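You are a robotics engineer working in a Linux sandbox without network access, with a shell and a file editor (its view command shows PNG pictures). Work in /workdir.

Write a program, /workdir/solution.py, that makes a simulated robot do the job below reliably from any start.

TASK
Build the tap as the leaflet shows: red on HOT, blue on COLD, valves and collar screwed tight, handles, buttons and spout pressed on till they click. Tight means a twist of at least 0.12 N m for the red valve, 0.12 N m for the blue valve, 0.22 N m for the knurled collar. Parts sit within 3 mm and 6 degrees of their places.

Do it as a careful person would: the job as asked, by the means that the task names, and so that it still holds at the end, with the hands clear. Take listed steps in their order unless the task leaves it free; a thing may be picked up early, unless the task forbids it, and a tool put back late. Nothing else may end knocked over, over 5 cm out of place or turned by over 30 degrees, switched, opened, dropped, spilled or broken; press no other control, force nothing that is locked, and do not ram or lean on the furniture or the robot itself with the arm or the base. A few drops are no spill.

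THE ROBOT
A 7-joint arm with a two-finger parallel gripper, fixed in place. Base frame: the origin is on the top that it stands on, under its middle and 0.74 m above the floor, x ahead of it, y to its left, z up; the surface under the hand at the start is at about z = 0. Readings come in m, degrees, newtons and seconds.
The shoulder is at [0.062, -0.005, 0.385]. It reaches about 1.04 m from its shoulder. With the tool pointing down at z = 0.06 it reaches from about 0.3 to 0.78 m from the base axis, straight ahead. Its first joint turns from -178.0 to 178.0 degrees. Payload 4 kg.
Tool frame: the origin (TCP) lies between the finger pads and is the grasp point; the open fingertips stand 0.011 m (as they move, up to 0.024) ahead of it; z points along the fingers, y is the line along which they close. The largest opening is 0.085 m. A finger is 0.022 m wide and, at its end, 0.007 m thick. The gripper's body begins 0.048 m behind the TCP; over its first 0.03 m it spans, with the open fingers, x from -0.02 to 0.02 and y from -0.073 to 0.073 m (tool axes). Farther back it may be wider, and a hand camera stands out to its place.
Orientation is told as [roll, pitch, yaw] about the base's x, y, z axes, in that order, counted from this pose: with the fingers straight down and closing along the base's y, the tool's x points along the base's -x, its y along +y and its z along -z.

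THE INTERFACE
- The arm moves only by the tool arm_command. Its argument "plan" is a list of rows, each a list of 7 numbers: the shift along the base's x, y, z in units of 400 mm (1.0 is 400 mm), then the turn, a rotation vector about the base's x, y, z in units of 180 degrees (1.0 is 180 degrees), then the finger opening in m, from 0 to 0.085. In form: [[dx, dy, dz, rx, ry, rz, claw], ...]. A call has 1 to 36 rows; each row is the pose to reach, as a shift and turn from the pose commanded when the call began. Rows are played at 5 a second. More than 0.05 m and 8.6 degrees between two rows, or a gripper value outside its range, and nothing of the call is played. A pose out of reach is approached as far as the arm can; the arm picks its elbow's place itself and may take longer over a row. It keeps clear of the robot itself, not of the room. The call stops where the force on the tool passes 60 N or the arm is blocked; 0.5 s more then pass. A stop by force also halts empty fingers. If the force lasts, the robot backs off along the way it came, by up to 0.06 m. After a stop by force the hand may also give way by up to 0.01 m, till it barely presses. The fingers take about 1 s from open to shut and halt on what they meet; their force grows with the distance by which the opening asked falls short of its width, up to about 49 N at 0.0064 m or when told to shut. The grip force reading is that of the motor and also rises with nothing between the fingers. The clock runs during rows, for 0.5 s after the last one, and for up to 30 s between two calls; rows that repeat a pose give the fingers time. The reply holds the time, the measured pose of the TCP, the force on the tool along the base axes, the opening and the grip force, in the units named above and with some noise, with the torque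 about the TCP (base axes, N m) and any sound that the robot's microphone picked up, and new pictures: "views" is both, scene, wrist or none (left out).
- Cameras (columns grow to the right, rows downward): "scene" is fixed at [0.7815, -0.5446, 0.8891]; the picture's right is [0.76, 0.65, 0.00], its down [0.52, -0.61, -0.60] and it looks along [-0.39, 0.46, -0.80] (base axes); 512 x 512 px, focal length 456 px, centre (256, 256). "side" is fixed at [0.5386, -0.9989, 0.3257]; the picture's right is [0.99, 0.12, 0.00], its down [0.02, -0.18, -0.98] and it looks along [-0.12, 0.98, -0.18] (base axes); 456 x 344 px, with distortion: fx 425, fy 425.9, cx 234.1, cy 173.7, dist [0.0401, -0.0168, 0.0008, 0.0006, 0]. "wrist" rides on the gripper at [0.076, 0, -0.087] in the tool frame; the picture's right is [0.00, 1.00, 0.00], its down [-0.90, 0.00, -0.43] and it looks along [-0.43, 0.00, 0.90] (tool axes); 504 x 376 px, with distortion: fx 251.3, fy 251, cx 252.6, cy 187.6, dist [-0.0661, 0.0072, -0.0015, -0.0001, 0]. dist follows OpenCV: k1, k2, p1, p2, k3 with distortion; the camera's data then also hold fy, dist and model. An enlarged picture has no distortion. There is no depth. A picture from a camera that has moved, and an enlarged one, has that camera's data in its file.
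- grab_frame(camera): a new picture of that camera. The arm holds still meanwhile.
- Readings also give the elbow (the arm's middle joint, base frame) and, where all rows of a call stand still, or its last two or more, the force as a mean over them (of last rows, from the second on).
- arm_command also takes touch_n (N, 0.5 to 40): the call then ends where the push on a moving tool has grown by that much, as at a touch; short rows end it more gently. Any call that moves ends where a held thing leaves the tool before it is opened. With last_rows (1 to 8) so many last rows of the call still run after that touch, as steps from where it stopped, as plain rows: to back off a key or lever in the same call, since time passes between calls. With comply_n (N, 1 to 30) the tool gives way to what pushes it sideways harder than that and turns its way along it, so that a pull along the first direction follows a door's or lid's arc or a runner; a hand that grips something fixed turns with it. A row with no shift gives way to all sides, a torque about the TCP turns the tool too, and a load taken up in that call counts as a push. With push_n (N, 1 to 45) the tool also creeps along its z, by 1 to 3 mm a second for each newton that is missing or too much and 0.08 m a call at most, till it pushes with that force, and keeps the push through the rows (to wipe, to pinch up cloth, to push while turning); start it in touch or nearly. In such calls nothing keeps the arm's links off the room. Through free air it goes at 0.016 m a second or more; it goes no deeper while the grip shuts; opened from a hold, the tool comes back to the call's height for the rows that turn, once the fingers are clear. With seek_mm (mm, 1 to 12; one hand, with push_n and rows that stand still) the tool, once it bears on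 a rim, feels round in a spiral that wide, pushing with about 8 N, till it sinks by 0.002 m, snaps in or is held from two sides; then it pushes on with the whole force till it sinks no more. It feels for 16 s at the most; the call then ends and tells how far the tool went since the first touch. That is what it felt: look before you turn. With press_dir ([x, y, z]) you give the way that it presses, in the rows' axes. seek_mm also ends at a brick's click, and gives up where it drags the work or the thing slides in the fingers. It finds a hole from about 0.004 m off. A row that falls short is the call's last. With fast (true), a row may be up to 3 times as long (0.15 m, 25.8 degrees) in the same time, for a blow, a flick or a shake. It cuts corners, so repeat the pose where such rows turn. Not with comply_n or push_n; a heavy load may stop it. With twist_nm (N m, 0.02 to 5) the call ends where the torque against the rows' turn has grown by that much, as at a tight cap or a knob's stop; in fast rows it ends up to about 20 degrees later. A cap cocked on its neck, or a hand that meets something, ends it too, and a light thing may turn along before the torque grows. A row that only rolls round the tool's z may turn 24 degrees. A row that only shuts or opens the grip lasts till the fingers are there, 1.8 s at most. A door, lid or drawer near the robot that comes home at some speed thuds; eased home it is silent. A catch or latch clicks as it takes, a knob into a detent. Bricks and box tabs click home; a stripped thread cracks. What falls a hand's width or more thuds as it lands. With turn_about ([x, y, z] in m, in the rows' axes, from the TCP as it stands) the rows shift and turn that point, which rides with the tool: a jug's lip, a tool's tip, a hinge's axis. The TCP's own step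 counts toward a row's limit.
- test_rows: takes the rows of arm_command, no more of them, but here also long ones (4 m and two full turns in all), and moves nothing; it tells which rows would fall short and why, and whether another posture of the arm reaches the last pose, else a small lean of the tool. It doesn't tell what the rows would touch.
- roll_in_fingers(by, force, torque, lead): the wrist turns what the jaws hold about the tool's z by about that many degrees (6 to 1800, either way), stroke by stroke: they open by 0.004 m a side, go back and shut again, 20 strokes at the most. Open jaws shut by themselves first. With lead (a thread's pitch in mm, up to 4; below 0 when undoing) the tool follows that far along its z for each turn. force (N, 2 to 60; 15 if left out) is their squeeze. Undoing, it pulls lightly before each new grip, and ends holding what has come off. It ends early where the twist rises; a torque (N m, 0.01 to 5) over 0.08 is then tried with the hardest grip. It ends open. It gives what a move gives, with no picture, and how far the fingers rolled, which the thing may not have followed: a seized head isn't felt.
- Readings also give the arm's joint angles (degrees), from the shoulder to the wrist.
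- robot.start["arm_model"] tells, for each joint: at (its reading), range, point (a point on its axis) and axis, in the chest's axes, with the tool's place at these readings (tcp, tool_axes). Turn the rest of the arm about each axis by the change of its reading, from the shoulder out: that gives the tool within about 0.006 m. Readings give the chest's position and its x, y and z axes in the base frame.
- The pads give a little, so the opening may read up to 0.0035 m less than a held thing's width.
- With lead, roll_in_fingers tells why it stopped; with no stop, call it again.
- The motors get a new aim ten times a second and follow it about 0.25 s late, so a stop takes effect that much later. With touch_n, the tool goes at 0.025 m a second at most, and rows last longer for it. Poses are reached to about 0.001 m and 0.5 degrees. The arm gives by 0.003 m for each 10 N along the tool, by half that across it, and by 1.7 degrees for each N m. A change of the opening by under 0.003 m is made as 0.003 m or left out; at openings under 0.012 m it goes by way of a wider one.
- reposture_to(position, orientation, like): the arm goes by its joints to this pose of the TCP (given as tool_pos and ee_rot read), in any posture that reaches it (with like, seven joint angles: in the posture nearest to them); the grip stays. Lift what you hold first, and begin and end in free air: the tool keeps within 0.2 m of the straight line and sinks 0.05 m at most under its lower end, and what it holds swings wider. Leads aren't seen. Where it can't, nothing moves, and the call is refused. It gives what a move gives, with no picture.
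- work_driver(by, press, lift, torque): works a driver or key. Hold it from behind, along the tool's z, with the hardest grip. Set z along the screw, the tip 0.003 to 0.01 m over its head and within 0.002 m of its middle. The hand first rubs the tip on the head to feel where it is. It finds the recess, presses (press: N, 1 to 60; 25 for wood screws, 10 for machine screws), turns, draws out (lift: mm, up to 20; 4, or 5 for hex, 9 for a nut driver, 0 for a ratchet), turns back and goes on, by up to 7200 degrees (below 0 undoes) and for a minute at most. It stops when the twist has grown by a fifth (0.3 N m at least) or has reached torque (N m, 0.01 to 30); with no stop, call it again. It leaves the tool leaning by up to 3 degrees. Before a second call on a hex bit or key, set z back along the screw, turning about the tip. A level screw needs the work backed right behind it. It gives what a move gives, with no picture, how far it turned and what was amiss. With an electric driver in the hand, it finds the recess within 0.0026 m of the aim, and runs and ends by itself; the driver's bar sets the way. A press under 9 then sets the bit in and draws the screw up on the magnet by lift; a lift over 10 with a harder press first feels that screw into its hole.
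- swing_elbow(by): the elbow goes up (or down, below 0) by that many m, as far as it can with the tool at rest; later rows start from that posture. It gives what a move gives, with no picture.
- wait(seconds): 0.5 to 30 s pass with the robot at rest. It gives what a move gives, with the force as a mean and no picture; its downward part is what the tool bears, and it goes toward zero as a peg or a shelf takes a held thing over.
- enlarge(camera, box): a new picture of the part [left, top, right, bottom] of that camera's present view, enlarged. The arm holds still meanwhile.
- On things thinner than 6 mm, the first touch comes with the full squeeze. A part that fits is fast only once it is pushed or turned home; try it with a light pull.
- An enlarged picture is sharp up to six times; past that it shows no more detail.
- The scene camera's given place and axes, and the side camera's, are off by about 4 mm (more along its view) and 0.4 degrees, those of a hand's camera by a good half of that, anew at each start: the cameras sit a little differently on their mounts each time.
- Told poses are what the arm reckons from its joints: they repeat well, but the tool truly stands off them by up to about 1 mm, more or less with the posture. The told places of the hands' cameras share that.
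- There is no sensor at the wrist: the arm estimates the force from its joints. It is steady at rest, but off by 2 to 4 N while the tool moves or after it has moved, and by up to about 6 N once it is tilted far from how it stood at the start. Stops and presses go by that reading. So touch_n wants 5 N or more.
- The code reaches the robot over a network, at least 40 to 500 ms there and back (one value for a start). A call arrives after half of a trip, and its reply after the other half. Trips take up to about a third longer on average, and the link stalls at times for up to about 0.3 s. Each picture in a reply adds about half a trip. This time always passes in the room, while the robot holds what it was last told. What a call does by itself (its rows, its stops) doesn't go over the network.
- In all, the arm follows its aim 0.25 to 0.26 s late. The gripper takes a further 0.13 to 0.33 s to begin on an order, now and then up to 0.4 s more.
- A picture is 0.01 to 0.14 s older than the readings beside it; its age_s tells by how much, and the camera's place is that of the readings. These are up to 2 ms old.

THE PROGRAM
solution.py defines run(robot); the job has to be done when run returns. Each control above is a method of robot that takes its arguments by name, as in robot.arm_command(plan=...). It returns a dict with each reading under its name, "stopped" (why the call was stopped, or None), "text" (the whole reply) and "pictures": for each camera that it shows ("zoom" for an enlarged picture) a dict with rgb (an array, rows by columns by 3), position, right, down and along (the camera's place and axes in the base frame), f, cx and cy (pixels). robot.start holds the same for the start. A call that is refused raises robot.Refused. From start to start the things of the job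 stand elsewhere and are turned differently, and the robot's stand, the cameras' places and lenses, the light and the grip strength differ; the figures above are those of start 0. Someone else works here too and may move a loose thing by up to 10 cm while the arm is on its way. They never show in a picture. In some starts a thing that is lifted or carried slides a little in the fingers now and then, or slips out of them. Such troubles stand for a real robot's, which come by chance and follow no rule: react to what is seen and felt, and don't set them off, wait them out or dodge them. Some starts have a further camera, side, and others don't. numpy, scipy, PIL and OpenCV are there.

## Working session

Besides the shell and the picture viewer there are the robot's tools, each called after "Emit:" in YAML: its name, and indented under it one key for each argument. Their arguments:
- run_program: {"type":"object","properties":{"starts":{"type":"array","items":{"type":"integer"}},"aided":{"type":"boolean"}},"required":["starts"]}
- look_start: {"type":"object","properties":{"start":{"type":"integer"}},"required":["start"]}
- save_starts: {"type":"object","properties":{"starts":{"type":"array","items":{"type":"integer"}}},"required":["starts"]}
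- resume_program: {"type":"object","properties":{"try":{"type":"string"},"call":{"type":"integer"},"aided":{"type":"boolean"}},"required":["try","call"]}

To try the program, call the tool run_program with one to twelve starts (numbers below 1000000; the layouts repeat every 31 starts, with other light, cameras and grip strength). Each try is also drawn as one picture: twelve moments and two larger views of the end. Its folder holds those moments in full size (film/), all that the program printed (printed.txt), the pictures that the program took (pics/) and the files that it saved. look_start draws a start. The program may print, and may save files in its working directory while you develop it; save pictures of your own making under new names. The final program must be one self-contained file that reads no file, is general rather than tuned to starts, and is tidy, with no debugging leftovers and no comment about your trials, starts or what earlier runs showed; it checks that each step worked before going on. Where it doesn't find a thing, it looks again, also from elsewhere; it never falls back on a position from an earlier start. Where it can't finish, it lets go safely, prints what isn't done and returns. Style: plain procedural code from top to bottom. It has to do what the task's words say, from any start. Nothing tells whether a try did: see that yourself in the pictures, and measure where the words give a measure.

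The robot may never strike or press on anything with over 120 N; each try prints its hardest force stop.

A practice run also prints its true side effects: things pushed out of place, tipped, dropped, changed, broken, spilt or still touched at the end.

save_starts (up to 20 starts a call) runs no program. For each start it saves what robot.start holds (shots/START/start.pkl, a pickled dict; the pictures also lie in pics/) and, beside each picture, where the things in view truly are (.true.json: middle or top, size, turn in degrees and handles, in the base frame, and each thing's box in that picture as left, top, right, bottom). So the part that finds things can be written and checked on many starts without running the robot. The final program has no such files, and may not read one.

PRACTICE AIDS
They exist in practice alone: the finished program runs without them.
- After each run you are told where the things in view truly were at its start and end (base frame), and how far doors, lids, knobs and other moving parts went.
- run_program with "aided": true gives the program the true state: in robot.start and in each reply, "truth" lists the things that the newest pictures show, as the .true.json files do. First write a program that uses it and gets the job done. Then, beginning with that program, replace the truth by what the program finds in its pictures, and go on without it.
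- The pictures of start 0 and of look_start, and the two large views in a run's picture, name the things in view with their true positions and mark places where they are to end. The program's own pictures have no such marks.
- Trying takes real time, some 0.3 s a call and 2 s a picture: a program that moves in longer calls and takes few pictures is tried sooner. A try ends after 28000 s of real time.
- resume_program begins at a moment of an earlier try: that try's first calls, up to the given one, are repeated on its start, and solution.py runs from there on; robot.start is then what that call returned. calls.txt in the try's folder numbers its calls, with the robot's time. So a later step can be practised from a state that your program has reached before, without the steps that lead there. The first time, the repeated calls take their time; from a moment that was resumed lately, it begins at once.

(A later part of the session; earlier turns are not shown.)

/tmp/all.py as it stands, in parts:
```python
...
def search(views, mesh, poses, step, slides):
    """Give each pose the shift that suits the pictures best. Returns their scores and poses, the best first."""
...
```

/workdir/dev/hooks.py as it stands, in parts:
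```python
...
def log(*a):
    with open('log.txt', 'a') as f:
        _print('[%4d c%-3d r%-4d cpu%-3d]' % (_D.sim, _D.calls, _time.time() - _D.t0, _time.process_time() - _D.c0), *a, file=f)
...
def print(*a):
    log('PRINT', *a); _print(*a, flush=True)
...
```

```bash
cd /workdir && sed -n 1,125p src/c_things.py
```

```text
# ---------------------------------------------------------------- things

ROUND = range(0, 360, 15)


def resting(mesh, tilt, yaw):
    """Pose of a mesh that is tipped by that much and rests with its middle over the origin."""
    pose = turn(Z, yaw) @ tilt @ shift(-middle_of(mesh))
    return shift(0, 0, -carry(pose, mesh['faces'])[..., 2].min()) @ pose


def new_thing(name, mesh, rough, paint, step, reach, rests):
    """step and reach tell how finely and how far round a patch of its paint a thing is looked for."""
    return SimpleNamespace(name=name, kind=name, mesh=mesh, rough=rough, paint=paint, step=step * MM, reach=reach * MM,
                           rests=rests, tumbles=[], points=surface_points(rough, min(step, 6) * MM), pose=None,
                           size=norm(np.ptp(mesh['faces'], axis=(0, 1))), last_seen=None, done=False)


def new_fixtures():
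    board, rack, holder = wood_mesh(280, 100, 20), wood_mesh(120, 40, 16), wood_mesh(50, 50, 32)
    sheet, half_round = leaflet_mesh(), [turn(Z, yaw) for yaw in range(0, 180, 12)]
    return (new_thing('tap', joined(body_mesh(32), board), joined(body_mesh(10), board), BRASS, 7, 70, half_round),
            new_thing('leaflet', sheet, sheet, PAPER, 8, 110, [turn(Z, yaw) for yaw in range(-32, 33, 4)]),
            new_thing('rack', rack, rack, WOOD, 5, 50, half_round),
            new_thing('holder', holder, holder, WOOD, 4, 30, half_round))


def waist(centre, width, depth, turns, across=X, cost=0, span=(0, 0)):
    """Places to grip, repeated round a part's axis.

    depth is how far the pads reach below the centre; span tells from where to where along the axis they can bear.
    """
    bearing = centre + Z * np.linspace(*span, 6)[:, None]
    return [SimpleNamespace(centre=carry(pose, centre) * MM, bearing=carry(pose, bearing) * MM,
                            across=carry(pose, across), width=width * MM, depth=depth * MM, cost=cost)
            for pose in (turn(Z, degrees) for degrees in turns)]


def ends(length, depth):
    """Places to grip a part that lies on its side from end to end."""
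    return waist((0, 0, length / 2), length, depth, [0], Z, 1) + waist((0, 0, length / 2), length, depth, [0], -Z, 1)


def waists_of(kind):
    if kind == 'valve':
        return (waist((0, 0, 33), 27.7, 10, range(0, 360, 60), span=(-13, -3)) + ends(56, 5.5)
                + waist((0, 0, 33), 24, 10, range(30, 360, 60), span=(-13, -3))
                + waist((0, 0, 45), 7.8, 9, range(0, 360, 30), cost=3, span=(-10, 10))
                + waist((0, 0, 7), 18.8, 9, range(0, 360, 30), cost=3, span=(-5, 10)))
    if kind == 'handle':
        return (waist((0, 0, 14), 58, 9, range(0, 360, 90)) + waist((0, 24, 14), 11.7, 8, range(0, 360, 90))
                + waist((0, 24, 14), 11.7, 8, range(0, 360, 90), -X))
    if kind == 'spout':
        along = [place for pose in map(spout_line, (40, 120, 150, 180, 210, 240)) for way in (1, -1)
                 for place in waist(pose[:3, 3] / MM, 22, 8, [0], way * pose[:3, 1], 4)]
        return (waist((0, -3, 106), 21, 15, [0]) + waist((0, -3, 106), 21, 15, [0], -X, 1)
                + waist((0, -4.8, 115), 21, 12, [0], X, 1) + waist((0, -4.8, 115), 21, 12, [0], -X, 2)
                + waist((0, 0, 75), 21, 8, ROUND, cost=3, span=(-10, 10)) + along)
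    height, width, depth, span, length = {
        'shroud': (10, 37, 7, (-10, 4), 20),
        'button': (10, 19, 4.5, (-4.5, 3.5), 16),
        'liner': (27, 32, 4.5, (-4, 4), 31.2),
        'collar': (17, 42.8, 7.5, (-17, 6), 24.2)}[kind]
    deeper = {'button': waist((0, 0, 10), 19, 8, ROUND, cost=0.5, span=span),
              'liner': waist((0, 0, 10), 25.8, 8, ROUND, span=(-10, 8))}.get(kind, [])
    return waist((0, 0, height), width, depth, ROUND, span=span) + deeper + ends(length, 4.5 if kind == 'button' else 7)


def new_part(kind, paint, x):
    """landing is the height at which a part comes to rest on the tap, home that at which it is fast."""
    make, step, reach, period, tilts, landing, home = {
        'valve': (valve_mesh, 3, 33, 60, [(X, 90), (X, 0)], 55, 50),
        'shroud': (shroud_mesh, 2.5, 20, 15, [(X, 0), (X, 90), (X, 180)], 70, 70),
        'handle': (handle_mesh, 3, 33, 90, [(X, 0), (X, 180), (X, 27), (X, 153)], 94.8, 93),
        'button': (button_mesh, 2, 12, 15, [(X, 0), (X, 90), (X, 50), (X, 180)], 112, 110),
        'liner': (liner_mesh, 2.5, 20, 15, [(X, 0), (X, 82), (X, 180)], 79, 60),
        'collar': (collar_mesh, 2.5, 25, 15, [(X, 0), (X, 90), (X, 180)], 75.2, 70.5),
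        'spout': (spout_mesh, 5, 90, 360, [(X, 3), (Y, 90), (Y, -90)], 57, 54)}[kind]
    mesh = make(paint, 32)
    solid = valve_mesh(paint, 32, 0) if kind == 'valve' else mesh
    rests = [[resting(solid, turn(axis, tilt), yaw) for yaw in range(0, 360 if tilt % 180 else period, 15)]
             for axis, tilt in tilts]
    if kind == 'spout':
        rests[0] = [shift(0, 0, 4 * MM) @ rest for rest in rests[0]]
    name = {RED: 'red ', BLUE: 'blue '}.get(paint, '') + kind + {-90: ' on HOT', 0: '', 90: ' on COLD'}[x]
    part = new_thing(name, mesh, make(paint, 12), paint, step, reach, rests[0])
    part.kind, part.solid, part.period, part.tumbles = kind, solid, period, sum(rests[1:], [])
    part.x, part.landing, part.home = x * MM, landing * MM, home * MM
    part.spins = {'handle': (0, 90, 180, 270), 'button': (0, 180) if paint == RED else (0,),
                  'spout': (0,)}.get(kind, ROUND)
    part.waists = waists_of(kind)
    return part


def new_parts():
    """The parts in the order of the leaflet."""
    return [new_part(*part) for part in (
        ('valve', RED, -90), ('valve', BLUE, 90), ('shroud', BRASS, -90), ('shroud', BRASS, 90),
        ('handle', RED, -90), ('handle', BLUE, 90), ('button', RED, -90), ('button', BLUE, 90),
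        ('liner', WHITE, 0), ('collar', BRASS, 0), ('spout', BRASS, 0))]


def attitudes(part):
    """Poses of a part with its middle at the origin, turned every way in steps of about 20 degrees."""
    return [turn(Z, yaw) @ turn(X, tilt) @ turn(Z, spin) @ shift(-middle_of(part.mesh)) for tilt in range(0, 181, 18)
            for yaw in np.linspace(0, 360, max(round(18 * math.sin(math.radians(tilt))), 1), endpoint=False)
            for spin in np.linspace(0, part.period, round(part.period / 22), endpoint=False)]


def centre_of(thing, pose=None):
    return carry(thing.pose if pose is None else pose, middle_of(thing.mesh))
```

```bash
cd /workdir && cat > /tmp/st.py <<'E'
import glob,re,numpy as np,collections
A=[];L=collections.defaultdict(list);miss=[]
for f in sorted(glob.glob('runs/0[3-5]*/log.txt')):
    t=open(f).read(); name=f.split('/')[1]
    m=re.search(r'camera wrist \[(.*?)\] \[.*?\] tap \[(.*?)\]',t)
    if not m: continue
    fix=np.array(m[1].split(),float); tz=float(m[2].split()[2])*1000
    fa=re.findall(r'FASTEN liner \w+ \(\S+ \S+ (\S+)',t)
    if fa and float(fa[-1])<65: A.append((-.43*fix[1]+.9*fix[2],tz,min(map(float,fa))))
    for mm in re.finditer(r'LETGO (.*?) \((\S+) (\S+) (\S+) ',t):
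        if abs(float(mm[3]))<6 and float(mm[4])>40:
            k=[w for w in ('shroud','valve','handle','button','liner','collar','spout') if w in mm[1]][0]
            L[k].append((float(mm[4]),tz))
    miss+= [(name,x) for x in re.findall(r'PRINT (.*?): it does not go on',t)]
A=np.array(A); print(len(A),'camz,tapz,felt: mean',A.mean(0),'sd',A.std(0)); print(np.corrcoef(A.T).round(2)); print('felt+tapz sd',(A[:,1]+A[:,2]).std(),(A[:,1]+A[:,2]).mean())
for k,v in L.items():
    v=np.array(v); print(k,len(v),'letgo z pct',np.percentile(v[:,0],[0,5,50,95,100]),'corr with tapz %.2f'%np.corrcoef(v.T)[0,1])
print(miss)
E
python /tmp/st.py
```

```text
48 camz,tapz,felt: mean [-5.99476875e-02 -2.68750000e-01  6.04229167e+01] sd [2.76299253 0.45513563 0.47576236]
[[ 1.   -0.21  0.23]
 [-0.21  1.   -0.82]
 [ 0.23 -0.82  1.  ]]
felt+tapz sd 0.2828120204108885 60.15416666666667
valve 115 letgo z pct [52.7  54.   55.   56.03 56.8 ] corr with tapz -0.26
shroud 110 letgo z pct [68.8 69.  69.5 70.2 89.7] corr with tapz -0.05
handle 109 letgo z pct [93.6 94.1 94.6 95.2 95.4] corr with tapz -0.10
button 102 letgo z pct [111.9   112.005 112.45  113.    113.5  ] corr with tapz 0.06
liner 48 letgo z pct [77.3  77.77 78.8  80.73 80.9 ] corr with tapz -0.29
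collar 45 letgo z pct [74.7  74.9  75.9  76.98 77.1 ] corr with tapz 0.03
spout 48 letgo z pct [46.3   50.945 54.    54.    54.4  ] corr with tapz -0.09
[('033_start13', 'spout'), ('033_start13', 'spout'), ('033_start13', 'spout'), ('033_start13', 'spout'), ('033_start13', 'spout'), ('033_start13', 'spout'), ('050_start28', 'red valve on HOT'), ('050_start28', 'red valve on HOT')]
```

```bash
cd /workdir && cat > /tmp/st2.py <<'E'
import glob,re,numpy as np,collections,math
rows=[]
for f in sorted(glob.glob('runs/0[3-5]*/log.txt')):
    t=open(f).read(); name=f.split('/')[1]
    m=re.search(r'camera wrist \[(.*?)\] \[(.*?)\] tap \[(.*?)\] (\S+)',t)
    if not m: continue
    fix=np.array(m[1].split(),float); tz=float(m[3].split()[2])*1000; tyaw=float(m[4])
    fx,fy,fz=-.9*fix[1]-.43*fix[2],fix[0],-.43*fix[1]+.9*fix[2]
    lines=t.split('\n'); tool=None; cur=''
    for i,l in enumerate(lines):
        mm=re.search(r'=== install (.*)',l)
        if mm: cur=mm[1]
        mm=re.search(r'\. \w+ \d+ \((\S+) (\S+) (\S+) \| yaw (\S+) tilt (\S+)\)',l)
        if mm: tool=list(map(float,mm.groups()))
        if re.search(r'\] +hold \[',l) and i+1<len(lines):
            m2=re.search(r'fit #\d+ c\d+ edges (\S+) moved \[(.*?)\] \[ ?-?0\. +-?0\. +-?0\.\]',lines[i+1])
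            if m2 and float(m2[1])>0.5:
                d=np.array(m2[2].split(),float); a=math.radians(tool[3]+tyaw)
                side=d[0]*math.cos(a)+d[1]*math.sin(a); across=-d[0]*math.sin(a)+d[1]*math.cos(a)
                rows.append((name,cur,tool[4],side,across,fx,fy,fz,tz))
R=np.array([r[2:] for r in rows]); tilt=R[:,0]
for lo,hi in ((0,5),(5,25),(25,45),(45,90)):
    s=(tilt>=lo)&(tilt<hi); r=R[s]
    print(lo,hi,len(r),'side mean/sd %.2f %.2f across %.2f %.2f'%(r[:,1].mean(),r[:,1].std(),r[:,2].mean(),r[:,2].std()))
    if len(r)>8:
        X=np.c_[np.ones(len(r)),r[:,3:]]
        for k,nm in ((1,'side'),(2,'across')):
            c,res,*_=np.linalg.lstsq(X,r[:,k],rcond=None); print('   ',nm,'const,fx,fy,fz,tapz',c.round(2),'resid %.2f'%(r[:,k]-X@c).std())
for r in rows:
    if r[2]>45: print(r[0],r[1],np.round(r[2:],1))
E
python /tmp/st2.py
```

```text
0 5 122 side mean/sd 0.10 0.40 across -0.01 0.35
    side const,fx,fy,fz,tapz [ 0.13 -0.04 -0.03 -0.02  0.1 ] resid 0.39
    across const,fx,fy,fz,tapz [ 0.03 -0.04 -0.03  0.    0.14] resid 0.34
5 25 279 side mean/sd -0.08 0.39 across -0.01 0.35
    side const,fx,fy,fz,tapz [-0.06 -0.03  0.02 -0.02  0.06] resid 0.38
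    across const,fx,fy,fz,tapz [-0.01 -0.01 -0.   -0.   -0.01] resid 0.35
25 45 48 side mean/sd 0.07 0.43 across -0.08 0.39
    side const,fx,fy,fz,tapz [ 0.13 -0.01  0.02 -0.01  0.16] resid 0.42
    across const,fx,fy,fz,tapz [-0.09 -0.06  0.02 -0.02 -0.11] resid 0.38
45 90 138 side mean/sd 0.03 0.88 across -0.02 0.55
    side const,fx,fy,fz,tapz [-0.08  0.07 -0.03  0.12 -0.2 ] resid 0.81
    across const,fx,fy,fz,tapz [ 0.06 -0.01  0.03 -0.04  0.2 ] resid 0.53
032_start10 red valve on HOT [60.4 -1.5  0.4  0.2 -1.3 -0.7 -0.9]
032_start10 blue valve on COLD [59.8  0.4 -0.1  0.2 -1.3 -0.7 -0.9]
032_start4 red valve on HOT [59.8 -0.3  1.   3.4  2.  -6.4  0.8]
032_start4 blue valve on COLD [59.7 -0.9 -0.6  3.4  2.  -6.4  0.8]
032_start9 blue valve on COLD [60.4 -0.5  0.1 -0.2  0.2 -4.1  0.3]
033_start10 red valve on HOT [60.  -1.   0.3  0.1 -1.3 -1.2 -0.5]
033_start10 blue valve on COLD [60.3 -0.1  0.2  0.1 -1.3 -1.2 -0.5]
033_start11 red valve on HOT [60.4  0.4 -0.2 -1.3 -1.1 -0.3 -0.5]
033_start11 blue valve on COLD [60.6 -0.1 -0.3 -1.3 -1.1 -0.3 -0.5]
033_start12 red valve on HOT [60.4  0.3  0.3  1.1 -1.5 -0.2  0. ]
033_start12 blue valve on COLD [60.2  0.1 -0.3  1.1 -1.5 -0.2  0. ]
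033_start13 red valve on HOT [60.  -0.7 -0.2 -0.2 -1.3 -0.7 -0.1]
033_start13 blue valve on COLD [61.1  0.7  0.  -0.2 -1.3 -0.7 -0.1]
033_start13 spout [57.   0.5  0.2 -0.2 -1.3 -0.7 -0.1]
033_start13 spout [58.9  0.4  0.4 -0.2 -1.3 -0.7 -0.1]
033_start13 spout [60.1  0.7  0.4 -0.2 -1.3 -0.7 -0.1]
033_start13 spout [46.4  0.3  0.3 -0.2 -1.3 -0.7 -0.1]
037_start10 red valve on HOT [60.1 -0.4  0.3  0.4 -1.3 -1.4 -0.2]
037_start10 blue valve on COLD [60.1  0.1  0.6  0.4 -1.3 -1.4 -0.2]
037_start14 red valve on HOT [60.5  0.6  0.1 -0.  -0.3  0.6  0.1]
037_start14 blue valve on COLD [60.6  0.9  0.3 -0.  -0.3  0.6  0.1]
037_start15 red valve on HOT [52.8  0.4 -0.  -0.4  0.6  5.6 -0.4]
037_start15 blue valve on COLD [59.8 -0.2  0.1 -0.4  0.6  5.6 -0.4]
038_start31 red valve on HOT [51.8 -0.5  0.4  0.5  0.  -1.7 -0.4]
038_start31 blue valve on COLD [60.1  0.  -0.3  0.5  0.  -1.7 -0.4]
038_start32 red valve on HOT [52.9 -0.6  0.3  2.4 -0.1  1.3  0.2]
038_start32 blue valve on COLD [60.6 -0.5  0.3  2.4 -0.1  1.3  0.2]
038_start33 red valve on HOT [60.4 -0.  -0.2 -1.1  1.1 -0.1 -0. ]
038_start33 red valve on HOT [58.7  0.4 -0.4 -1.1  1.1 -0.1 -0. ]
038_start33 blue valve on COLD [59.6  0.2  0.1 -1.1  1.1 -0.1 -0. ]
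038_start34 red valve on HOT [60.3  0.5 -0.1 -0.  -1.5  3.1 -0.3]
038_start34 blue valve on COLD [59.9 -0.2  0.4 -0.  -1.5  3.1 -0.3]
038_start35 red valve on HOT [60.  -0.2  0.1 -1.8 -0.4  2.3 -0.8]
038_start35 blue valve on COLD [60.   0.6 -0.4 -1.8 -0.4  2.3 -0.8]
038_start36 red valve on HOT [60.1  0.2  0.3  2.7  2.9  1.2 -0.8]
038_start36 blue valve on COLD [60.7  0.5 -0.1  2.7  2.9  1.2 -0.8]
038_start37 red valve on HOT [60.3 -0.8  0.   3.2 -3.2 -1.6 -0.4]
038_start37 blue valve on COLD [60.5  0.5 -0.   3.2 -3.2 -1.6 -0.4]
038_start38 red valve on HOT [59.6 -0.2 -0.1 -0.4  1.5 -0.2 -0.1]
038_start38 blue valve on COLD [60.1 -0.1  0.4 -0.4  1.5 -0.2 -0.1]
038_start39 blue valve on COLD [59.6 -2.1  0.4  1.  -3.8 -2.7 -0.9]
038_start39 blue valve on COLD [59.7 -2.   0.5  1.  -3.8 -2.7 -0.9]
038_start39 liner [59.5  0.4 -1.   1.  -3.8 -2.7 -0.9]
038_start40 red valve on HOT [60.2 -0.5  0.1 -0.4  3.   1.1  0. ]
038_start40 blue valve on COLD [60.3 -0.2  0.1 -0.4  3.   1.1  0. ]
038_start41 red valve on HOT [60.2 -0.   0.2 -1.  -0.   3.8 -0.1]
038_start41 blue valve on COLD [59.9 -0.4  0.  -1.  -0.   3.8 -0.1]
038_start42 red valve on HOT [52.6 -0.1  0.5  1.  -0.7 -5.5 -0.7]
038_start42 blue valve on COLD [60.1  0.5  0.6  1.  -0.7 -5.5 -0.7]
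040_start34 red valve on HOT [60.7  0.4  0.  -0.1 -1.1  3.2 -0.4]
040_start34 blue valve on COLD [59.9 -0.7  0.1 -0.1 -1.1  3.2 -0.4]
040_start43 red valve on HOT [51.8 -0.3  0.   1.4 -0.6 -1.8  0.1]
040_start43 blue valve on COLD [53.   0.1  0.2  1.4 -0.6 -1.8  0.1]
040_start44 red valve on HOT [60.   0.4 -0.9 -1.8 -2.9  3.1 -0.8]
040_start44 blue valve on COLD [60.1 -1.3  0.6 -1.8 -2.9  3.1 -0.8]
040_start44 shroud on COLD [45.4 -0.4  0.1 -1.8 -2.9  3.1 -0.8]
040_start46 red valve on HOT [52.1  0.8  0.  -0.5  0.6  1.6  0.2]
040_start46 blue valve on COLD [59.9 -0.7  0.1 -0.5  0.6  1.6  0.2]
040_start46 shroud on COLD [45.6  0.1  0.4 -0.5  0.6  1.6  0.2]
040_start62 red valve on HOT [52.4 -0.7  0.1 -1.5  0.9 -3.  -0.6]
040_start62 blue valve on COLD [52.3  0.6 -0.5 -1.5  0.9 -3.  -0.6]
040_start63 red valve on HOT [53.  -1.8  1.1 -0.6  0.9  3.3  0.4]
040_start63 blue valve on COLD [59.3  0.1  1.1 -0.6  0.9  3.3  0.4]
040_start63 liner [52.7 -0.4  0.6 -0.6  0.9  3.3  0.4]
040_start64 red valve on HOT [59.9 -0.4 -0.6 -0.6 -0.1 -1.7 -0.3]
040_start64 blue valve on COLD [59.7 -0.1 -0.4 -0.6 -0.1 -1.7 -0.3]
044_start67 red valve on HOT [60.   0.2  0.1  1.3  0.9 -1.7 -0.6]
044_start67 blue valve on COLD [60.1  0.1  0.   1.3  0.9 -1.7 -0.6]
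044_start67 liner [51.6  0.1 -0.2  1.3  0.9 -1.7 -0.6]
044_start68 red valve on HOT [60.3 -0.1  0.  -0.4 -2.6  2.9 -0.5]
044_start68 blue valve on COLD [60.3  0.3 -0.1 -0.4 -2.6  2.9 -0.5]
044_start68 liner [52.5  0.3  0.1 -0.4 -2.6  2.9 -0.5]
044_start69 red valve on HOT [59.9  0.5  0.2 -0.1  0.8  1.  -0.8]
044_start69 blue valve on COLD [60.2  0.3  0.7 -0.1  0.8  1.  -0.8]
044_start69 collar [59.9 -0.5  0.1 -0.1  0.8  1.  -0.8]
044_start70 red valve on HOT [59.9  0.4  0.4 -0.3 -2.4  0.5 -0.1]
044_start70 blue valve on COLD [60.6 -0.4  0.3 -0.3 -2.4  0.5 -0.1]
044_start70 liner [59.8  0.  -0.1 -0.3 -2.4  0.5 -0.1]
044_start71 red valve on HOT [59.7  0.1 -0.2 -0.4  3.5  2.1 -0.7]
044_start71 blue valve on COLD [60.2  0.5  0.2 -0.4  3.5  2.1 -0.7]
044_start72 red valve on HOT [59.9 -0.7  0.2 -0.9  1.4 -0.9 -0.5]
044_start72 blue valve on COLD [60.1 -0.1  0.4 -0.9  1.4 -0.9 -0.5]
044_start72 shroud on HOT [45.8 -0.1  0.1 -0.9  1.4 -0.9 -0.5]
044_start72 spout [60.6 -0.5  0.5 -0.9  1.4 -0.9 -0.5]
045_start73 red valve on HOT [52.5  0.4 -0.  -0.7 -0.  -1.4  0.1]
045_start73 blue valve on COLD [60.5  0.8 -0.1 -0.7 -0.  -1.4  0.1]
045_start73 blue handle on COLD [45.6  0.3 -0.9 -0.7 -0.  -1.4  0.1]
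045_start74 red valve on HOT [60.8 -0.4  0.3  2.2  0.3 -0.8 -0.2]
045_start74 blue valve on COLD [52.3  0.2 -0.3  2.2  0.3 -0.8 -0.2]
045_start75 red valve on HOT [60.5  0.1  1.4 -2.4  1.2  0.9 -1.1]
045_start75 blue valve on COLD [59.9 -0.4 -0.4 -2.4  1.2  0.9 -1.1]
045_start76 red valve on HOT [60.2  0.3 -0.1  0.9 -0.8 -0.2 -0.1]
045_start76 blue valve on COLD [60.4  0.3 -0.1  0.9 -0.8 -0.2 -0.1]
045_start77 red valve on HOT [52.1  0.1 -0.7 -1.3  0.8 -0.5 -0.1]
045_start77 blue valve on COLD [60.3 -0.2 -0.6 -1.3  0.8 -0.5 -0.1]
045_start93 red valve on HOT [60.3  0.1  0.1 -3.   1.4  1.9  0.2]
045_start93 blue valve on COLD [59.6 -0.3 -0.5 -3.   1.4  1.9  0.2]
045_start94 red valve on HOT [52.6 -0.1 -0.2  1.4  0.6  1.  -0.3]
045_start94 blue valve on COLD [52.6  0.6 -0.9  1.4  0.6  1.  -0.3]
045_start94 blue valve on COLD [52.6 -1.3 -0.2  1.4  0.6  1.  -0.3]
045_start95 red valve on HOT [59.1 -0.2  0.8  0.2 -1.   1.9 -0.6]
045_start95 blue valve on COLD [59.8 -0.5 -0.   0.2 -1.   1.9 -0.6]
045_start96 red valve on HOT [59.8 -0.8  0.5  1.5  1.4  0.4 -0.1]
045_start96 red valve on HOT [60.3 -0.9  0.2  1.5  1.4  0.4 -0.1]
045_start96 blue valve on COLD [60.1 -0.6  1.1  1.5  1.4  0.4 -0.1]
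045_start97 red valve on HOT [60.3 -0.9  0.   0.7 -1.9 -0.3 -0.1]
045_start97 blue valve on COLD [60.4  0.3 -0.4  0.7 -1.9 -0.3 -0.1]
045_start98 red valve on HOT [60.5  0.4 -0.1 -1.4  0.1  3.7 -0.6]
045_start98 blue valve on COLD [60.3  0.5 -0.1 -1.4  0.1  3.7 -0.6]
045_start98 shroud on COLD [46.   0.1 -0.4 -1.4  0.1  3.7 -0.6]
045_start98 spout [45.6 -0.3 -0.  -1.4  0.1  3.7 -0.6]
045_start99 red valve on HOT [59.9 -0.8  0.6  0.  -0.3  0.6 -0.3]
045_start99 blue valve on COLD [60.2 -0.1  0.5  0.  -0.3  0.6 -0.3]
047_start23 red valve on HOT [52.3 -0.1  0.1  1.1  1.2 -3.6  0. ]
047_start23 blue valve on COLD [60.  -0.2  0.3  1.1  1.2 -3.6  0. ]
047_start25 red valve on HOT [60.3  0.5 -0.8 -2.5 -0.2 -2.6  0.7]
047_start25 blue valve on COLD [60.1 -0.9  0.4 -2.5 -0.2 -2.6  0.7]
047_start54 red valve on HOT [60.1  0.7 -0.4  3.8 -1.4 -5.5 -0.4]
047_start54 blue valve on COLD [60.4  0.7 -0.8  3.8 -1.4 -5.5 -0.4]
047_start85 red valve on HOT [60.  -0.8  0.4  0.2  0.8  1.2  0.3]
047_start85 blue valve on COLD [60.5 -0.5  0.2  0.2  0.8  1.2  0.3]
048_start116 red valve on HOT [60.  -0.3  0.3  0.5 -0.3 -1.6 -0.1]
048_start116 blue valve on COLD [52.4 -0.2  0.   0.5 -0.3 -1.6 -0.1]
048_start23 red valve on HOT [53.2 -1.1 -0.4  1.   1.4 -3.1 -0.7]
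048_start23 blue valve on COLD [60.  -0.4 -0.8  1.   1.4 -3.1 -0.7]
048_start54 blue valve on COLD [60.1  0.3  0.7  4.  -1.3 -5.  -1. ]
048_start85 red valve on HOT [58.9 -1.   0.4  0.1  1.1  1.   0.4]
048_start85 blue valve on COLD [60.2 -0.9  0.2  0.1  1.1  1.   0.4]
050_start105 red valve on HOT [59.4 -0.6 -0.9 -0.6  0.4  5.6 -1.4]
050_start105 blue valve on COLD [59.1  0.3  0.3 -0.6  0.4  5.6 -1.4]
050_start28 red valve on HOT [60.   3.2 -1.5  0.  -0.8  5.6 -0.7]
050_start28 red valve on HOT [59.9  3.2 -1.5  0.  -0.8  5.6 -0.7]
050_start28 red valve on HOT [59.7  3.2 -1.5  0.  -0.8  5.6 -0.7]
050_start28 red valve on HOT [66.2  3.5 -1.3  0.  -0.8  5.6 -0.7]
050_start28 red valve on HOT [53.1  3.1 -1.6  0.  -0.8  5.6 -0.7]
050_start28 red valve on HOT [53.   2.8 -1.9  0.  -0.8  5.6 -0.7]
050_start28 blue valve on COLD [60.3  0.6 -1.1  0.  -0.8  5.6 -0.7]
```

```bash
cd /workdir && cat > /tmp/st3.py <<'E'
import glob,re,numpy as np,collections,math
S=collections.defaultdict(list); prints=collections.Counter()
for f in sorted(glob.glob('runs/03[2-9]*/log.txt')+glob.glob('runs/0[45]*/log.txt')):
    t=open(f).read(); name=f.split('/')[1]
    for m in re.finditer(r'=== install (.*?)\n(.*?)=== end .*? (True|False)',t,re.S):
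        k=[w for w in ('shroud','valve','handle','button','liner','collar','spout') if w in m[1]][0]
        x={'HOT':-90,'OLD':90}.get(m[1][-3:],0)
        ev=re.findall(r'(INSPECT|FASTEN|PRINT|LETGO) (.*)',m[2])
        for i,(a,b) in enumerate(ev):
            if a=='INSPECT' and i>0 and ev[i-1][0] in ('LETGO','FASTEN'):
                p=re.search(r'\((\S+) (\S+) (\S+) \| yaw (\S+) tilt (\S+)\)',b); p=list(map(float,p.groups()))
                per={'handle':90,'button':180 if 'red' in m[1] else 360,'spout':360}.get(k)
                tw=abs((p[3]+per/2)%per-per/2) if per else 0
                S[k,ev[i-1][0]].append((math.hypot(p[0]-x,p[1]),p[2],p[4],tw))
        for a,b in ev:
            if a=='PRINT': prints[k,b.split(': ',1)[-1][:50]]+=1
for k,v in sorted(S.items()):
    v=np.array(v); print(k,len(v),'xy',np.sort(v[:,0])[-3:].round(1),'z',np.sort(v[:,1])[[0,1,len(v)//2,-3,-2,-1]],'tilt',np.sort(v[:,2])[-3:],'twist',np.sort(v[:,3])[-3:].round(1))
for k,v in sorted(prints.items()): print(v,k)
E
python /tmp/st3.py; cat runs/04[69]*/printed.txt | sed -E 's/^(red |blue )?([a-z]+)( on [A-Z]+)?: /\2: /' | cut -c1-70 | sort | uniq -c
```

```text
('button', 'FASTEN') 103 xy [0.7 0.8 0.9] z [108.8 109.  110.3 111.  111.  111.3] tilt [0.9 0.9 1.1] twist [3.6 3.7 4.4]
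('button', 'LETGO') 103 xy [0.8 0.8 0.8] z [110.7 110.8 111.6 112.1 112.2 112.4] tilt [0.4 2.9 3. ] twist [3.2 3.8 3.8]
('collar', 'FASTEN') 47 xy [1.5 1.5 1.6] z [70.7 71.  71.8 72.3 72.5 72.5] tilt [0.6 0.8 0.8] twist [0. 0. 0.]
('collar', 'LETGO') 45 xy [1.2 1.3 1.3] z [75.3 75.3 76.6 77.1 77.1 77.1] tilt [0.8 0.9 0.9] twist [0. 0. 0.]
('handle', 'FASTEN') 110 xy [0.9 0.9 1. ] z [92.2 92.4 93.4 94.1 94.1 94.2] tilt [1. 1. 1.] twist [0.5 0.7 1. ]
('handle', 'LETGO') 109 xy [1. 1. 1.] z [93.3 93.6 94.5 95.3 95.3 95.3] tilt [0.8 0.9 1.1] twist [0.6 0.7 0.9]
('liner', 'FASTEN') 48 xy [1.1 1.1 1.1] z [58.5 58.7 59.3 59.8 59.9 60.4] tilt [1.  1.2 1.8] twist [0. 0. 0.]
('liner', 'LETGO') 49 xy [0.9 0.9 0.9] z [72.7 76.9 78.5 79.6 80.  80.6] tilt [2.3 2.3 2.9] twist [0. 0. 0.]
('shroud', 'FASTEN') 112 xy [1.5 1.6 1.7] z [68.  68.  69.5 70.8 70.9 71.3] tilt [1.6 2.  2.6] twist [0. 0. 0.]
('shroud', 'LETGO') 109 xy [1.1 1.1 1.2] z [68.2 68.3 69.5 70.3 70.4 71. ] tilt [1.2 1.2 2.3] twist [0. 0. 0.]
('spout', 'FASTEN') 52 xy [3.  3.1 4. ] z [49.3 50.1 51.5 54.2 54.5 54.7] tilt [1.8 1.8 2.4] twist [1.2 1.3 1.3]
('spout', 'LETGO') 56 xy [3.1 3.6 3.8] z [46.2 49.6 51.5 54.  54.1 54.5] tilt [1.9 2.  2.1] twist [1.  1.  1.1]
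('valve', 'FASTEN') 117 xy [0.8 1.  1.2] z [48.9 49.3 51.2 52.5 52.5 52.8] tilt [0.6 0.6 0.6] twist [0. 0. 0.]
('valve', 'LETGO') 115 xy [0.6 0.8 1. ] z [53.5 53.7 55.4 56.4 56.5 56.7] tilt [0.6 0.6 0.7] twist [0. 0. 0.]
1 ('button', 'it is not where it was')
11 ('button', 'it slipped out of the fingers')
9 ('button', 'it was not found')
1 ('button', 'the fingers did not close on it')
2 ('button', 'the fingers met something on the way down')
11 ('button', 'the held thing left the tool (test)')
12 ('button', 'there is no room to grip it')
5 ('collar', 'it slipped out of the fingers')
5 ('collar', 'the held thing left the tool (test)')
2 ('handle', 'it is not where it was')
11 ('handle', 'it slipped out of the fingers')
2 ('handle', 'stopped in row 3: the held thing left the tool; th')
1 ('handle', 'the fingers met something on the way down')
8 ('handle', 'the held thing left the tool (test)')
1 ('handle', 'the held thing left the tool; the commanded pose i')
11 ('liner', 'it is not home')
1 ('liner', 'it is not where it was')
8 ('liner', 'it slipped out of the fingers')
1 ('liner', 'stopped in row 2: the held thing left the tool; th')
8 ('liner', 'the held thing left the tool (test)')
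12 ('liner', 'the place is out of reach')
1 ('liner', 'there is no clear way for the arm')
3 ('shroud', 'it is not where it was')
2 ('shroud', 'it sits differently in the fingers')
17 ('shroud', 'it slipped out of the fingers')
7 ('shroud', 'it was not found')
1 ('shroud', 'stopped in row 1: the arm was blocked (upper arm o')
1 ('shroud', 'stopped in row 2: the arm was blocked (upper arm o')
1 ('shroud', 'stopped in row 2: the held thing left the tool; th')
6 ('shroud', 'stopped in row 3: the held thing left the tool; th')
2 ('shroud', 'the fingers did not close on it')
9 ('shroud', 'the held thing left the tool (test)')
1 ('shroud', 'the held thing left the tool; the commanded pose i')
42 ('shroud', 'there is no clear way for the arm')
2 ('spout', 'it cannot be made out between the fingers')
6 ('spout', 'it does not go on')
5 ('spout', 'it does not sit right')
3 ('spout', 'it is not home')
1 ('spout', 'it is not on its column')
2 ('spout', 'it is not where it was')
8 ('spout', 'it slipped out of the fingers')
1 ('spout', 'stopped in row 1: the held thing left the tool; th')
1 ('spout', 'stopped in row 3: the held thing left the tool; th')
3 ('spout', 'the hand does not get to its place')
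6 ('spout', 'the held thing left the tool (test)')
2 ('spout', 'there is no room to grip it')
7 ('valve', 'it cannot be made out between the fingers')
2 ('valve', 'it does not go on')
1 ('valve', 'it is not home')
1 ('valve', 'it is not on its column')
11 ('valve', 'it is not where it was')
2 ('valve', 'it sits differently in the fingers')
6 ('valve', 'it slipped out of the fingers')
2 ('valve', 'stopped in row 3: the held thing left the tool; th')
4 ('valve', 'the fingers did not close on it')
2 ('valve', 'the held thing left the tool (test)')
2 ('valve', 'the held thing left the tool; the commanded pose i')
24 ('valve', 'there is no clear way for the arm')
     24 The tap is built.
      1 button: it is not where it was
      1 button: the fingers did not close on it
      2 handle: it is not where it was
      2 handle: it slipped out of the fingers
      1 handle: stopped in row 3: the held thing left the tool; the commanded 
      1 handle: the held thing left the tool; the commanded pose is now the me
      8 liner: it is not home
      2 shroud: it is not where it was
      1 shroud: it slipped out of the fingers
      1 shroud: stopped in row 3: the held thing left the tool; the commanded 
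      1 spout: it sits differently in the fingers
      2 spout: it slipped out of the fingers
      1 spout: stopped in row 3: the held thing left the tool; the commanded p
      1 spout: the held thing left the tool; the commanded pose is now the mea
      2 valve: it does not go on
      6 valve: it is not where it was
      1 valve: it sits differently in the fingers
      8 valve: it slipped out of the fingers
      1 valve: stopped in row 2: the held thing left the tool; the commanded p
      1 valve: stopped in row 3: the arm was blocked; the commanded pose is no
      1 valve: stopped in row 3: the force on the tool passed its limit at 67 
      4 valve: stopped in row 3: the held thing left the tool; the commanded p
      2 valve: the fingers did not close on it
      3 valve: the held thing left the tool; the commanded pose is now the mea
```

```bash
cd /workdir && for f in runs/03[7-9]*/log.txt runs/0[45]*/log.txt; do n=$(echo $f | cut -d/ -f2); s=$(grep -E "INSPECT spout|PRINT spout" $f | sed -E 's/.*INSPECT spout//; s/.*PRINT spout//' | cut -c1-48 | tr '\n' ' ' | cut -c1-330); [ -n "$s" ] && echo "$n $s"; done; echo; grep -E "INSPECT (red|blue) button" runs/0[345]*/log.txt | python -c "
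import sys,re
prev=None
for l in sys.stdin:
    m=re.search(r'runs/(.*?)/.*INSPECT (.*?) \(.*yaw (\S+)',l); y=float(m[3]); y=(y+90)%180-90
    if abs(y)>2.6: print(m[1],m[2],round(y,1))
"; grep -B30 "valve on .*: it is not home" runs/0[345]*/log.txt | grep -E "INSPECT|FASTEN|PRINT|roll" | cut -c1-260
```

```text
037_start10  (-0.4 -0.7 52.5 | yaw -0.4 tilt 0.2)  (-0.5 -0.7 52.4 | yaw -0.4 tilt 0.2) 
037_start14  (-0.4 -0.3 51.2 | yaw 0.2 tilt 0.2)  (-0.3 -0.2 51.1 | yaw 0.2 tilt 0.2) 
037_start15  (0.1 -0.7 49.7 | yaw -0.1 tilt 1.3)  (-0.0 -0.9 50.1 | yaw -0.2 tilt 1.2) 
038_start31  (0.3 -0.7 51.5 | yaw 0.2 tilt 0.2)  (0.6 -1.0 51.6 | yaw 0.4 tilt 0.4) 
038_start32 : it is not where it was  (-0.9 -0.1 52.1 | yaw -0.1 tilt 0.5)  (-0.3 -0.3 51.9 | yaw -0.1 tilt 0.2) 
038_start33  (-0.8 -0.0 51.4 | yaw -0.1 tilt 0.5)  (-0.9 0.2 51.6 | yaw -0.1 tilt 0.3) 
038_start35  (-0.2 -0.3 52.3 | yaw 0.2 tilt 0.2)  (-0.1 -0.6 52.3 | yaw 0.2 tilt 0.2) 
038_start36 : it is not where it was  (-0.2 -0.5 52.2 | yaw 0.8 tilt 0.3)  (-0.3 -0.5 52.1 | yaw 0.8 tilt 0.4) 
038_start37  (-0.3 -0.7 52.0 | yaw -0.2 tilt 0.3)  (-0.1 -0.1 52.2 | yaw -0.1 tilt 0.2) 
038_start38  (-0.0 -0.4 52.4 | yaw 0.1 tilt 0.1)  (0.3 -0.4 52.5 | yaw 0.0 tilt 0.2) 
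038_start39  (-0.8 -0.4 49.6 | yaw 0.6 tilt 1.2)  (-0.9 -0.6 49.3 | yaw 0.6 tilt 1.3) 
038_start40  (0.2 0.3 54.0 | yaw 0.1 tilt 0.1)  (0.3 0.4 54.2 | yaw 0.1 tilt 0.1) 
038_start41  (-1.3 -1.5 51.6 | yaw 0.0 tilt 0.7)  (-1.0 -1.0 51.7 | yaw 0.0 tilt 0.4) 
038_start42  (-0.3 -0.7 51.5 | yaw -0.1 tilt 0.2)  (-0.3 -0.6 51.4 | yaw -0.1 tilt 0.1) 
040_start63 : the held thing left the tool (test) : it slipped out of the fingers : there is no room to grip it : there is no room to grip it  (0.8 -1.3 50.5 | yaw 0.2 tilt 1.0)  (0.9 -1.7 50.5 | yaw 0.2 tilt 1.2) 
044_start67 : the held thing left the tool (test) : it slipped out of the fingers  (-0.2 -0.9 51.4 | yaw -0.1 tilt 0.9)  (-0.9 -1.6 50.8 | yaw -0.1 tilt 1.3) 
044_start68  (1.1 -1.4 50.7 | yaw -0.1 tilt 1.0)  (0.7 -1.2 50.8 | yaw -0.1 tilt 0.9) 
044_start69 : the held thing left the tool (test) : it slipped out of the fingers  (0.1 -0.3 52.0 | yaw 0.3 tilt 0.2)  (0.2 -0.7 51.9 | yaw 0.2 tilt 0.2) 
044_start70 : the held thing left the tool (test) : it slipped out of the fingers : stopped in row 1: the held thing left the tool : it slipped out of the fingers  (0.4 -0.6 51.1 | yaw -0.5 tilt 0.2)  (0.1 -0.9 50.7 | yaw -0.4 tilt 0.6) 
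044_start71 : the held thing left the tool (test) : it slipped out of the fingers  (0.6 -1.2 50.5 | yaw 0.1 tilt 1.0)  (0.6 -1.2 50.5 | yaw 0.1 tilt 1.1) 
044_start72 : the held thing left the tool (test) : it slipped out of the fingers  (-0.2 -0.8 50.7 | yaw -0.6 tilt 0.7)  (-0.3 -0.8 50.7 | yaw -0.6 tilt 0.7) 
045_start73  (-0.1 -0.3 51.9 | yaw 0.1 tilt 0.1)  (-0.1 -0.4 51.7 | yaw 0.1 tilt 0.0) 
045_start74  (-0.3 -0.8 51.9 | yaw -0.1 tilt 0.3)  (-0.6 -0.8 51.6 | yaw -0.1 tilt 0.5) 
045_start75  (-0.1 -0.7 50.8 | yaw 0.3 tilt 0.2)  (-0.3 -1.1 50.3 | yaw 0.3 tilt 0.5) 
045_start76  (-0.7 -0.1 51.8 | yaw 0.5 tilt 0.2)  (-0.4 -0.3 51.7 | yaw 0.5 tilt 0.1) 
045_start77  (-0.6 -0.3 51.1 | yaw 0.1 tilt 0.3)  (-0.6 -0.5 51.2 | yaw 0.1 tilt 0.3) 
045_start93  (0.5 -1.2 50.9 | yaw -0.0 tilt 0.6)  (0.4 -0.9 50.7 | yaw -0.0 tilt 0.4) 
045_start94  (0.6 -0.7 50.6 | yaw -0.1 tilt 0.6)  (0.4 -0.5 51.4 | yaw -0.1 tilt 0.3) 
045_start95  (0.4 -0.5 50.6 | yaw -0.2 tilt 0.4)  (0.6 -0.6 50.4 | yaw -0.2 tilt 0.5) 
045_start96  (-0.0 -0.6 51.0 | yaw -0.5 tilt 0.4)  (-0.2 -0.3 51.2 | yaw -0.4 tilt 0.3) 
045_start97  (-0.3 -0.0 51.3 | yaw -0.3 tilt 0.5)  (-0.1 -0.0 51.5 | yaw -0.3 tilt 0.4) 
045_start98 : stopped in row 3: the held thing left the tool : it slipped out of the fingers  (-0.9 -1.0 51.1 | yaw -0.3 tilt 1.0)  (-1.1 -1.8 50.2 | yaw -0.4 tilt 1.6) 
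045_start99  (-0.3 -0.5 51.4 | yaw 0.3 tilt 0.2)  (-0.3 -0.7 51.4 | yaw 0.3 tilt 0.2) 
047_start23  (0.3 -1.0 51.5 | yaw -0.1 tilt 0.4)  (0.4 -1.2 51.2 | yaw -0.1 tilt 0.6) 
047_start25  (0.4 -0.2 51.4 | yaw -0.2 tilt 0.1)  (0.3 -0.5 51.2 | yaw -0.2 tilt 0.2) 
047_start54  (-0.2 -1.2 51.7 | yaw 0.2 tilt 0.2)  (0.2 -1.2 51.7 | yaw 0.1 tilt 0.4) 
047_start85  (1.0 -1.1 50.9 | yaw -0.2 tilt 1.1)  (1.1 -1.4 50.9 | yaw -0.3 tilt 1.2) 
048_start116  (0.4 -0.7 51.4 | yaw -0.2 tilt 0.5)  (0.4 -0.7 51.2 | yaw -0.2 tilt 0.6) 
048_start23  (0.2 -0.7 51.9 | yaw -0.1 tilt 0.3)  (0.3 -1.0 51.5 | yaw -0.1 tilt 0.4) 
048_start54  (0.0 -1.3 51.8 | yaw 0.4 tilt 0.2)  (0.2 -1.4 52.0 | yaw 0.4 tilt 0.3) 
048_start85  (0.9 -1.3 50.8 | yaw -0.3 tilt 1.1)  (1.1 -1.2 50.6 | yaw -0.3 tilt 1.2) 
050_start28  (-0.6 -0.5 51.2 | yaw 0.3 tilt 0.3)  (-0.4 -0.5 51.0 | yaw 0.3 tilt 0.3) 

033_start12 red button on HOT 3.0
038_start40 blue button on COLD 2.9
038_start40 blue button on COLD 3.1
038_start41 blue button on COLD -2.7
038_start41 blue button on COLD -3.7
038_start42 blue button on COLD 3.8
040_start44 blue button on COLD -3.8
040_start44 blue button on COLD -4.4
044_start67 blue button on COLD -3.0
045_start73 red button on HOT -2.8
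045_start73 red button on HOT -2.8
045_start75 blue button on COLD 2.9
045_start75 blue button on COLD 2.7
047_start23 blue button on COLD 2.7
047_start85 red button on HOT -3.0
047_start85 red button on HOT -3.0
048_start23 red button on HOT 3.2
048_start23 red button on HOT 3.0
048_start85 blue button on COLD -3.6
runs/038_start39/log.txt-[ 471 c152 r541  cpu53 ]   INSPECT blue valve on COLD (89.5 1.1 52.8 | yaw -30.5 tilt 0.3)
runs/038_start39/log.txt-[ 477 c155 r546  cpu54 ]   INSPECT blue valve on COLD (89.5 1.1 52.8 | yaw -30.5 tilt 0.3)
runs/038_start39/log.txt-[ 482 c158 r550  cpu54 ]   INSPECT blue valve on COLD (89.5 1.1 52.8 | yaw -30.5 tilt 0.3)
runs/038_start39/log.txt:[ 482 c158 r550  cpu54 ] PRINT blue valve on COLD: it is not home
```

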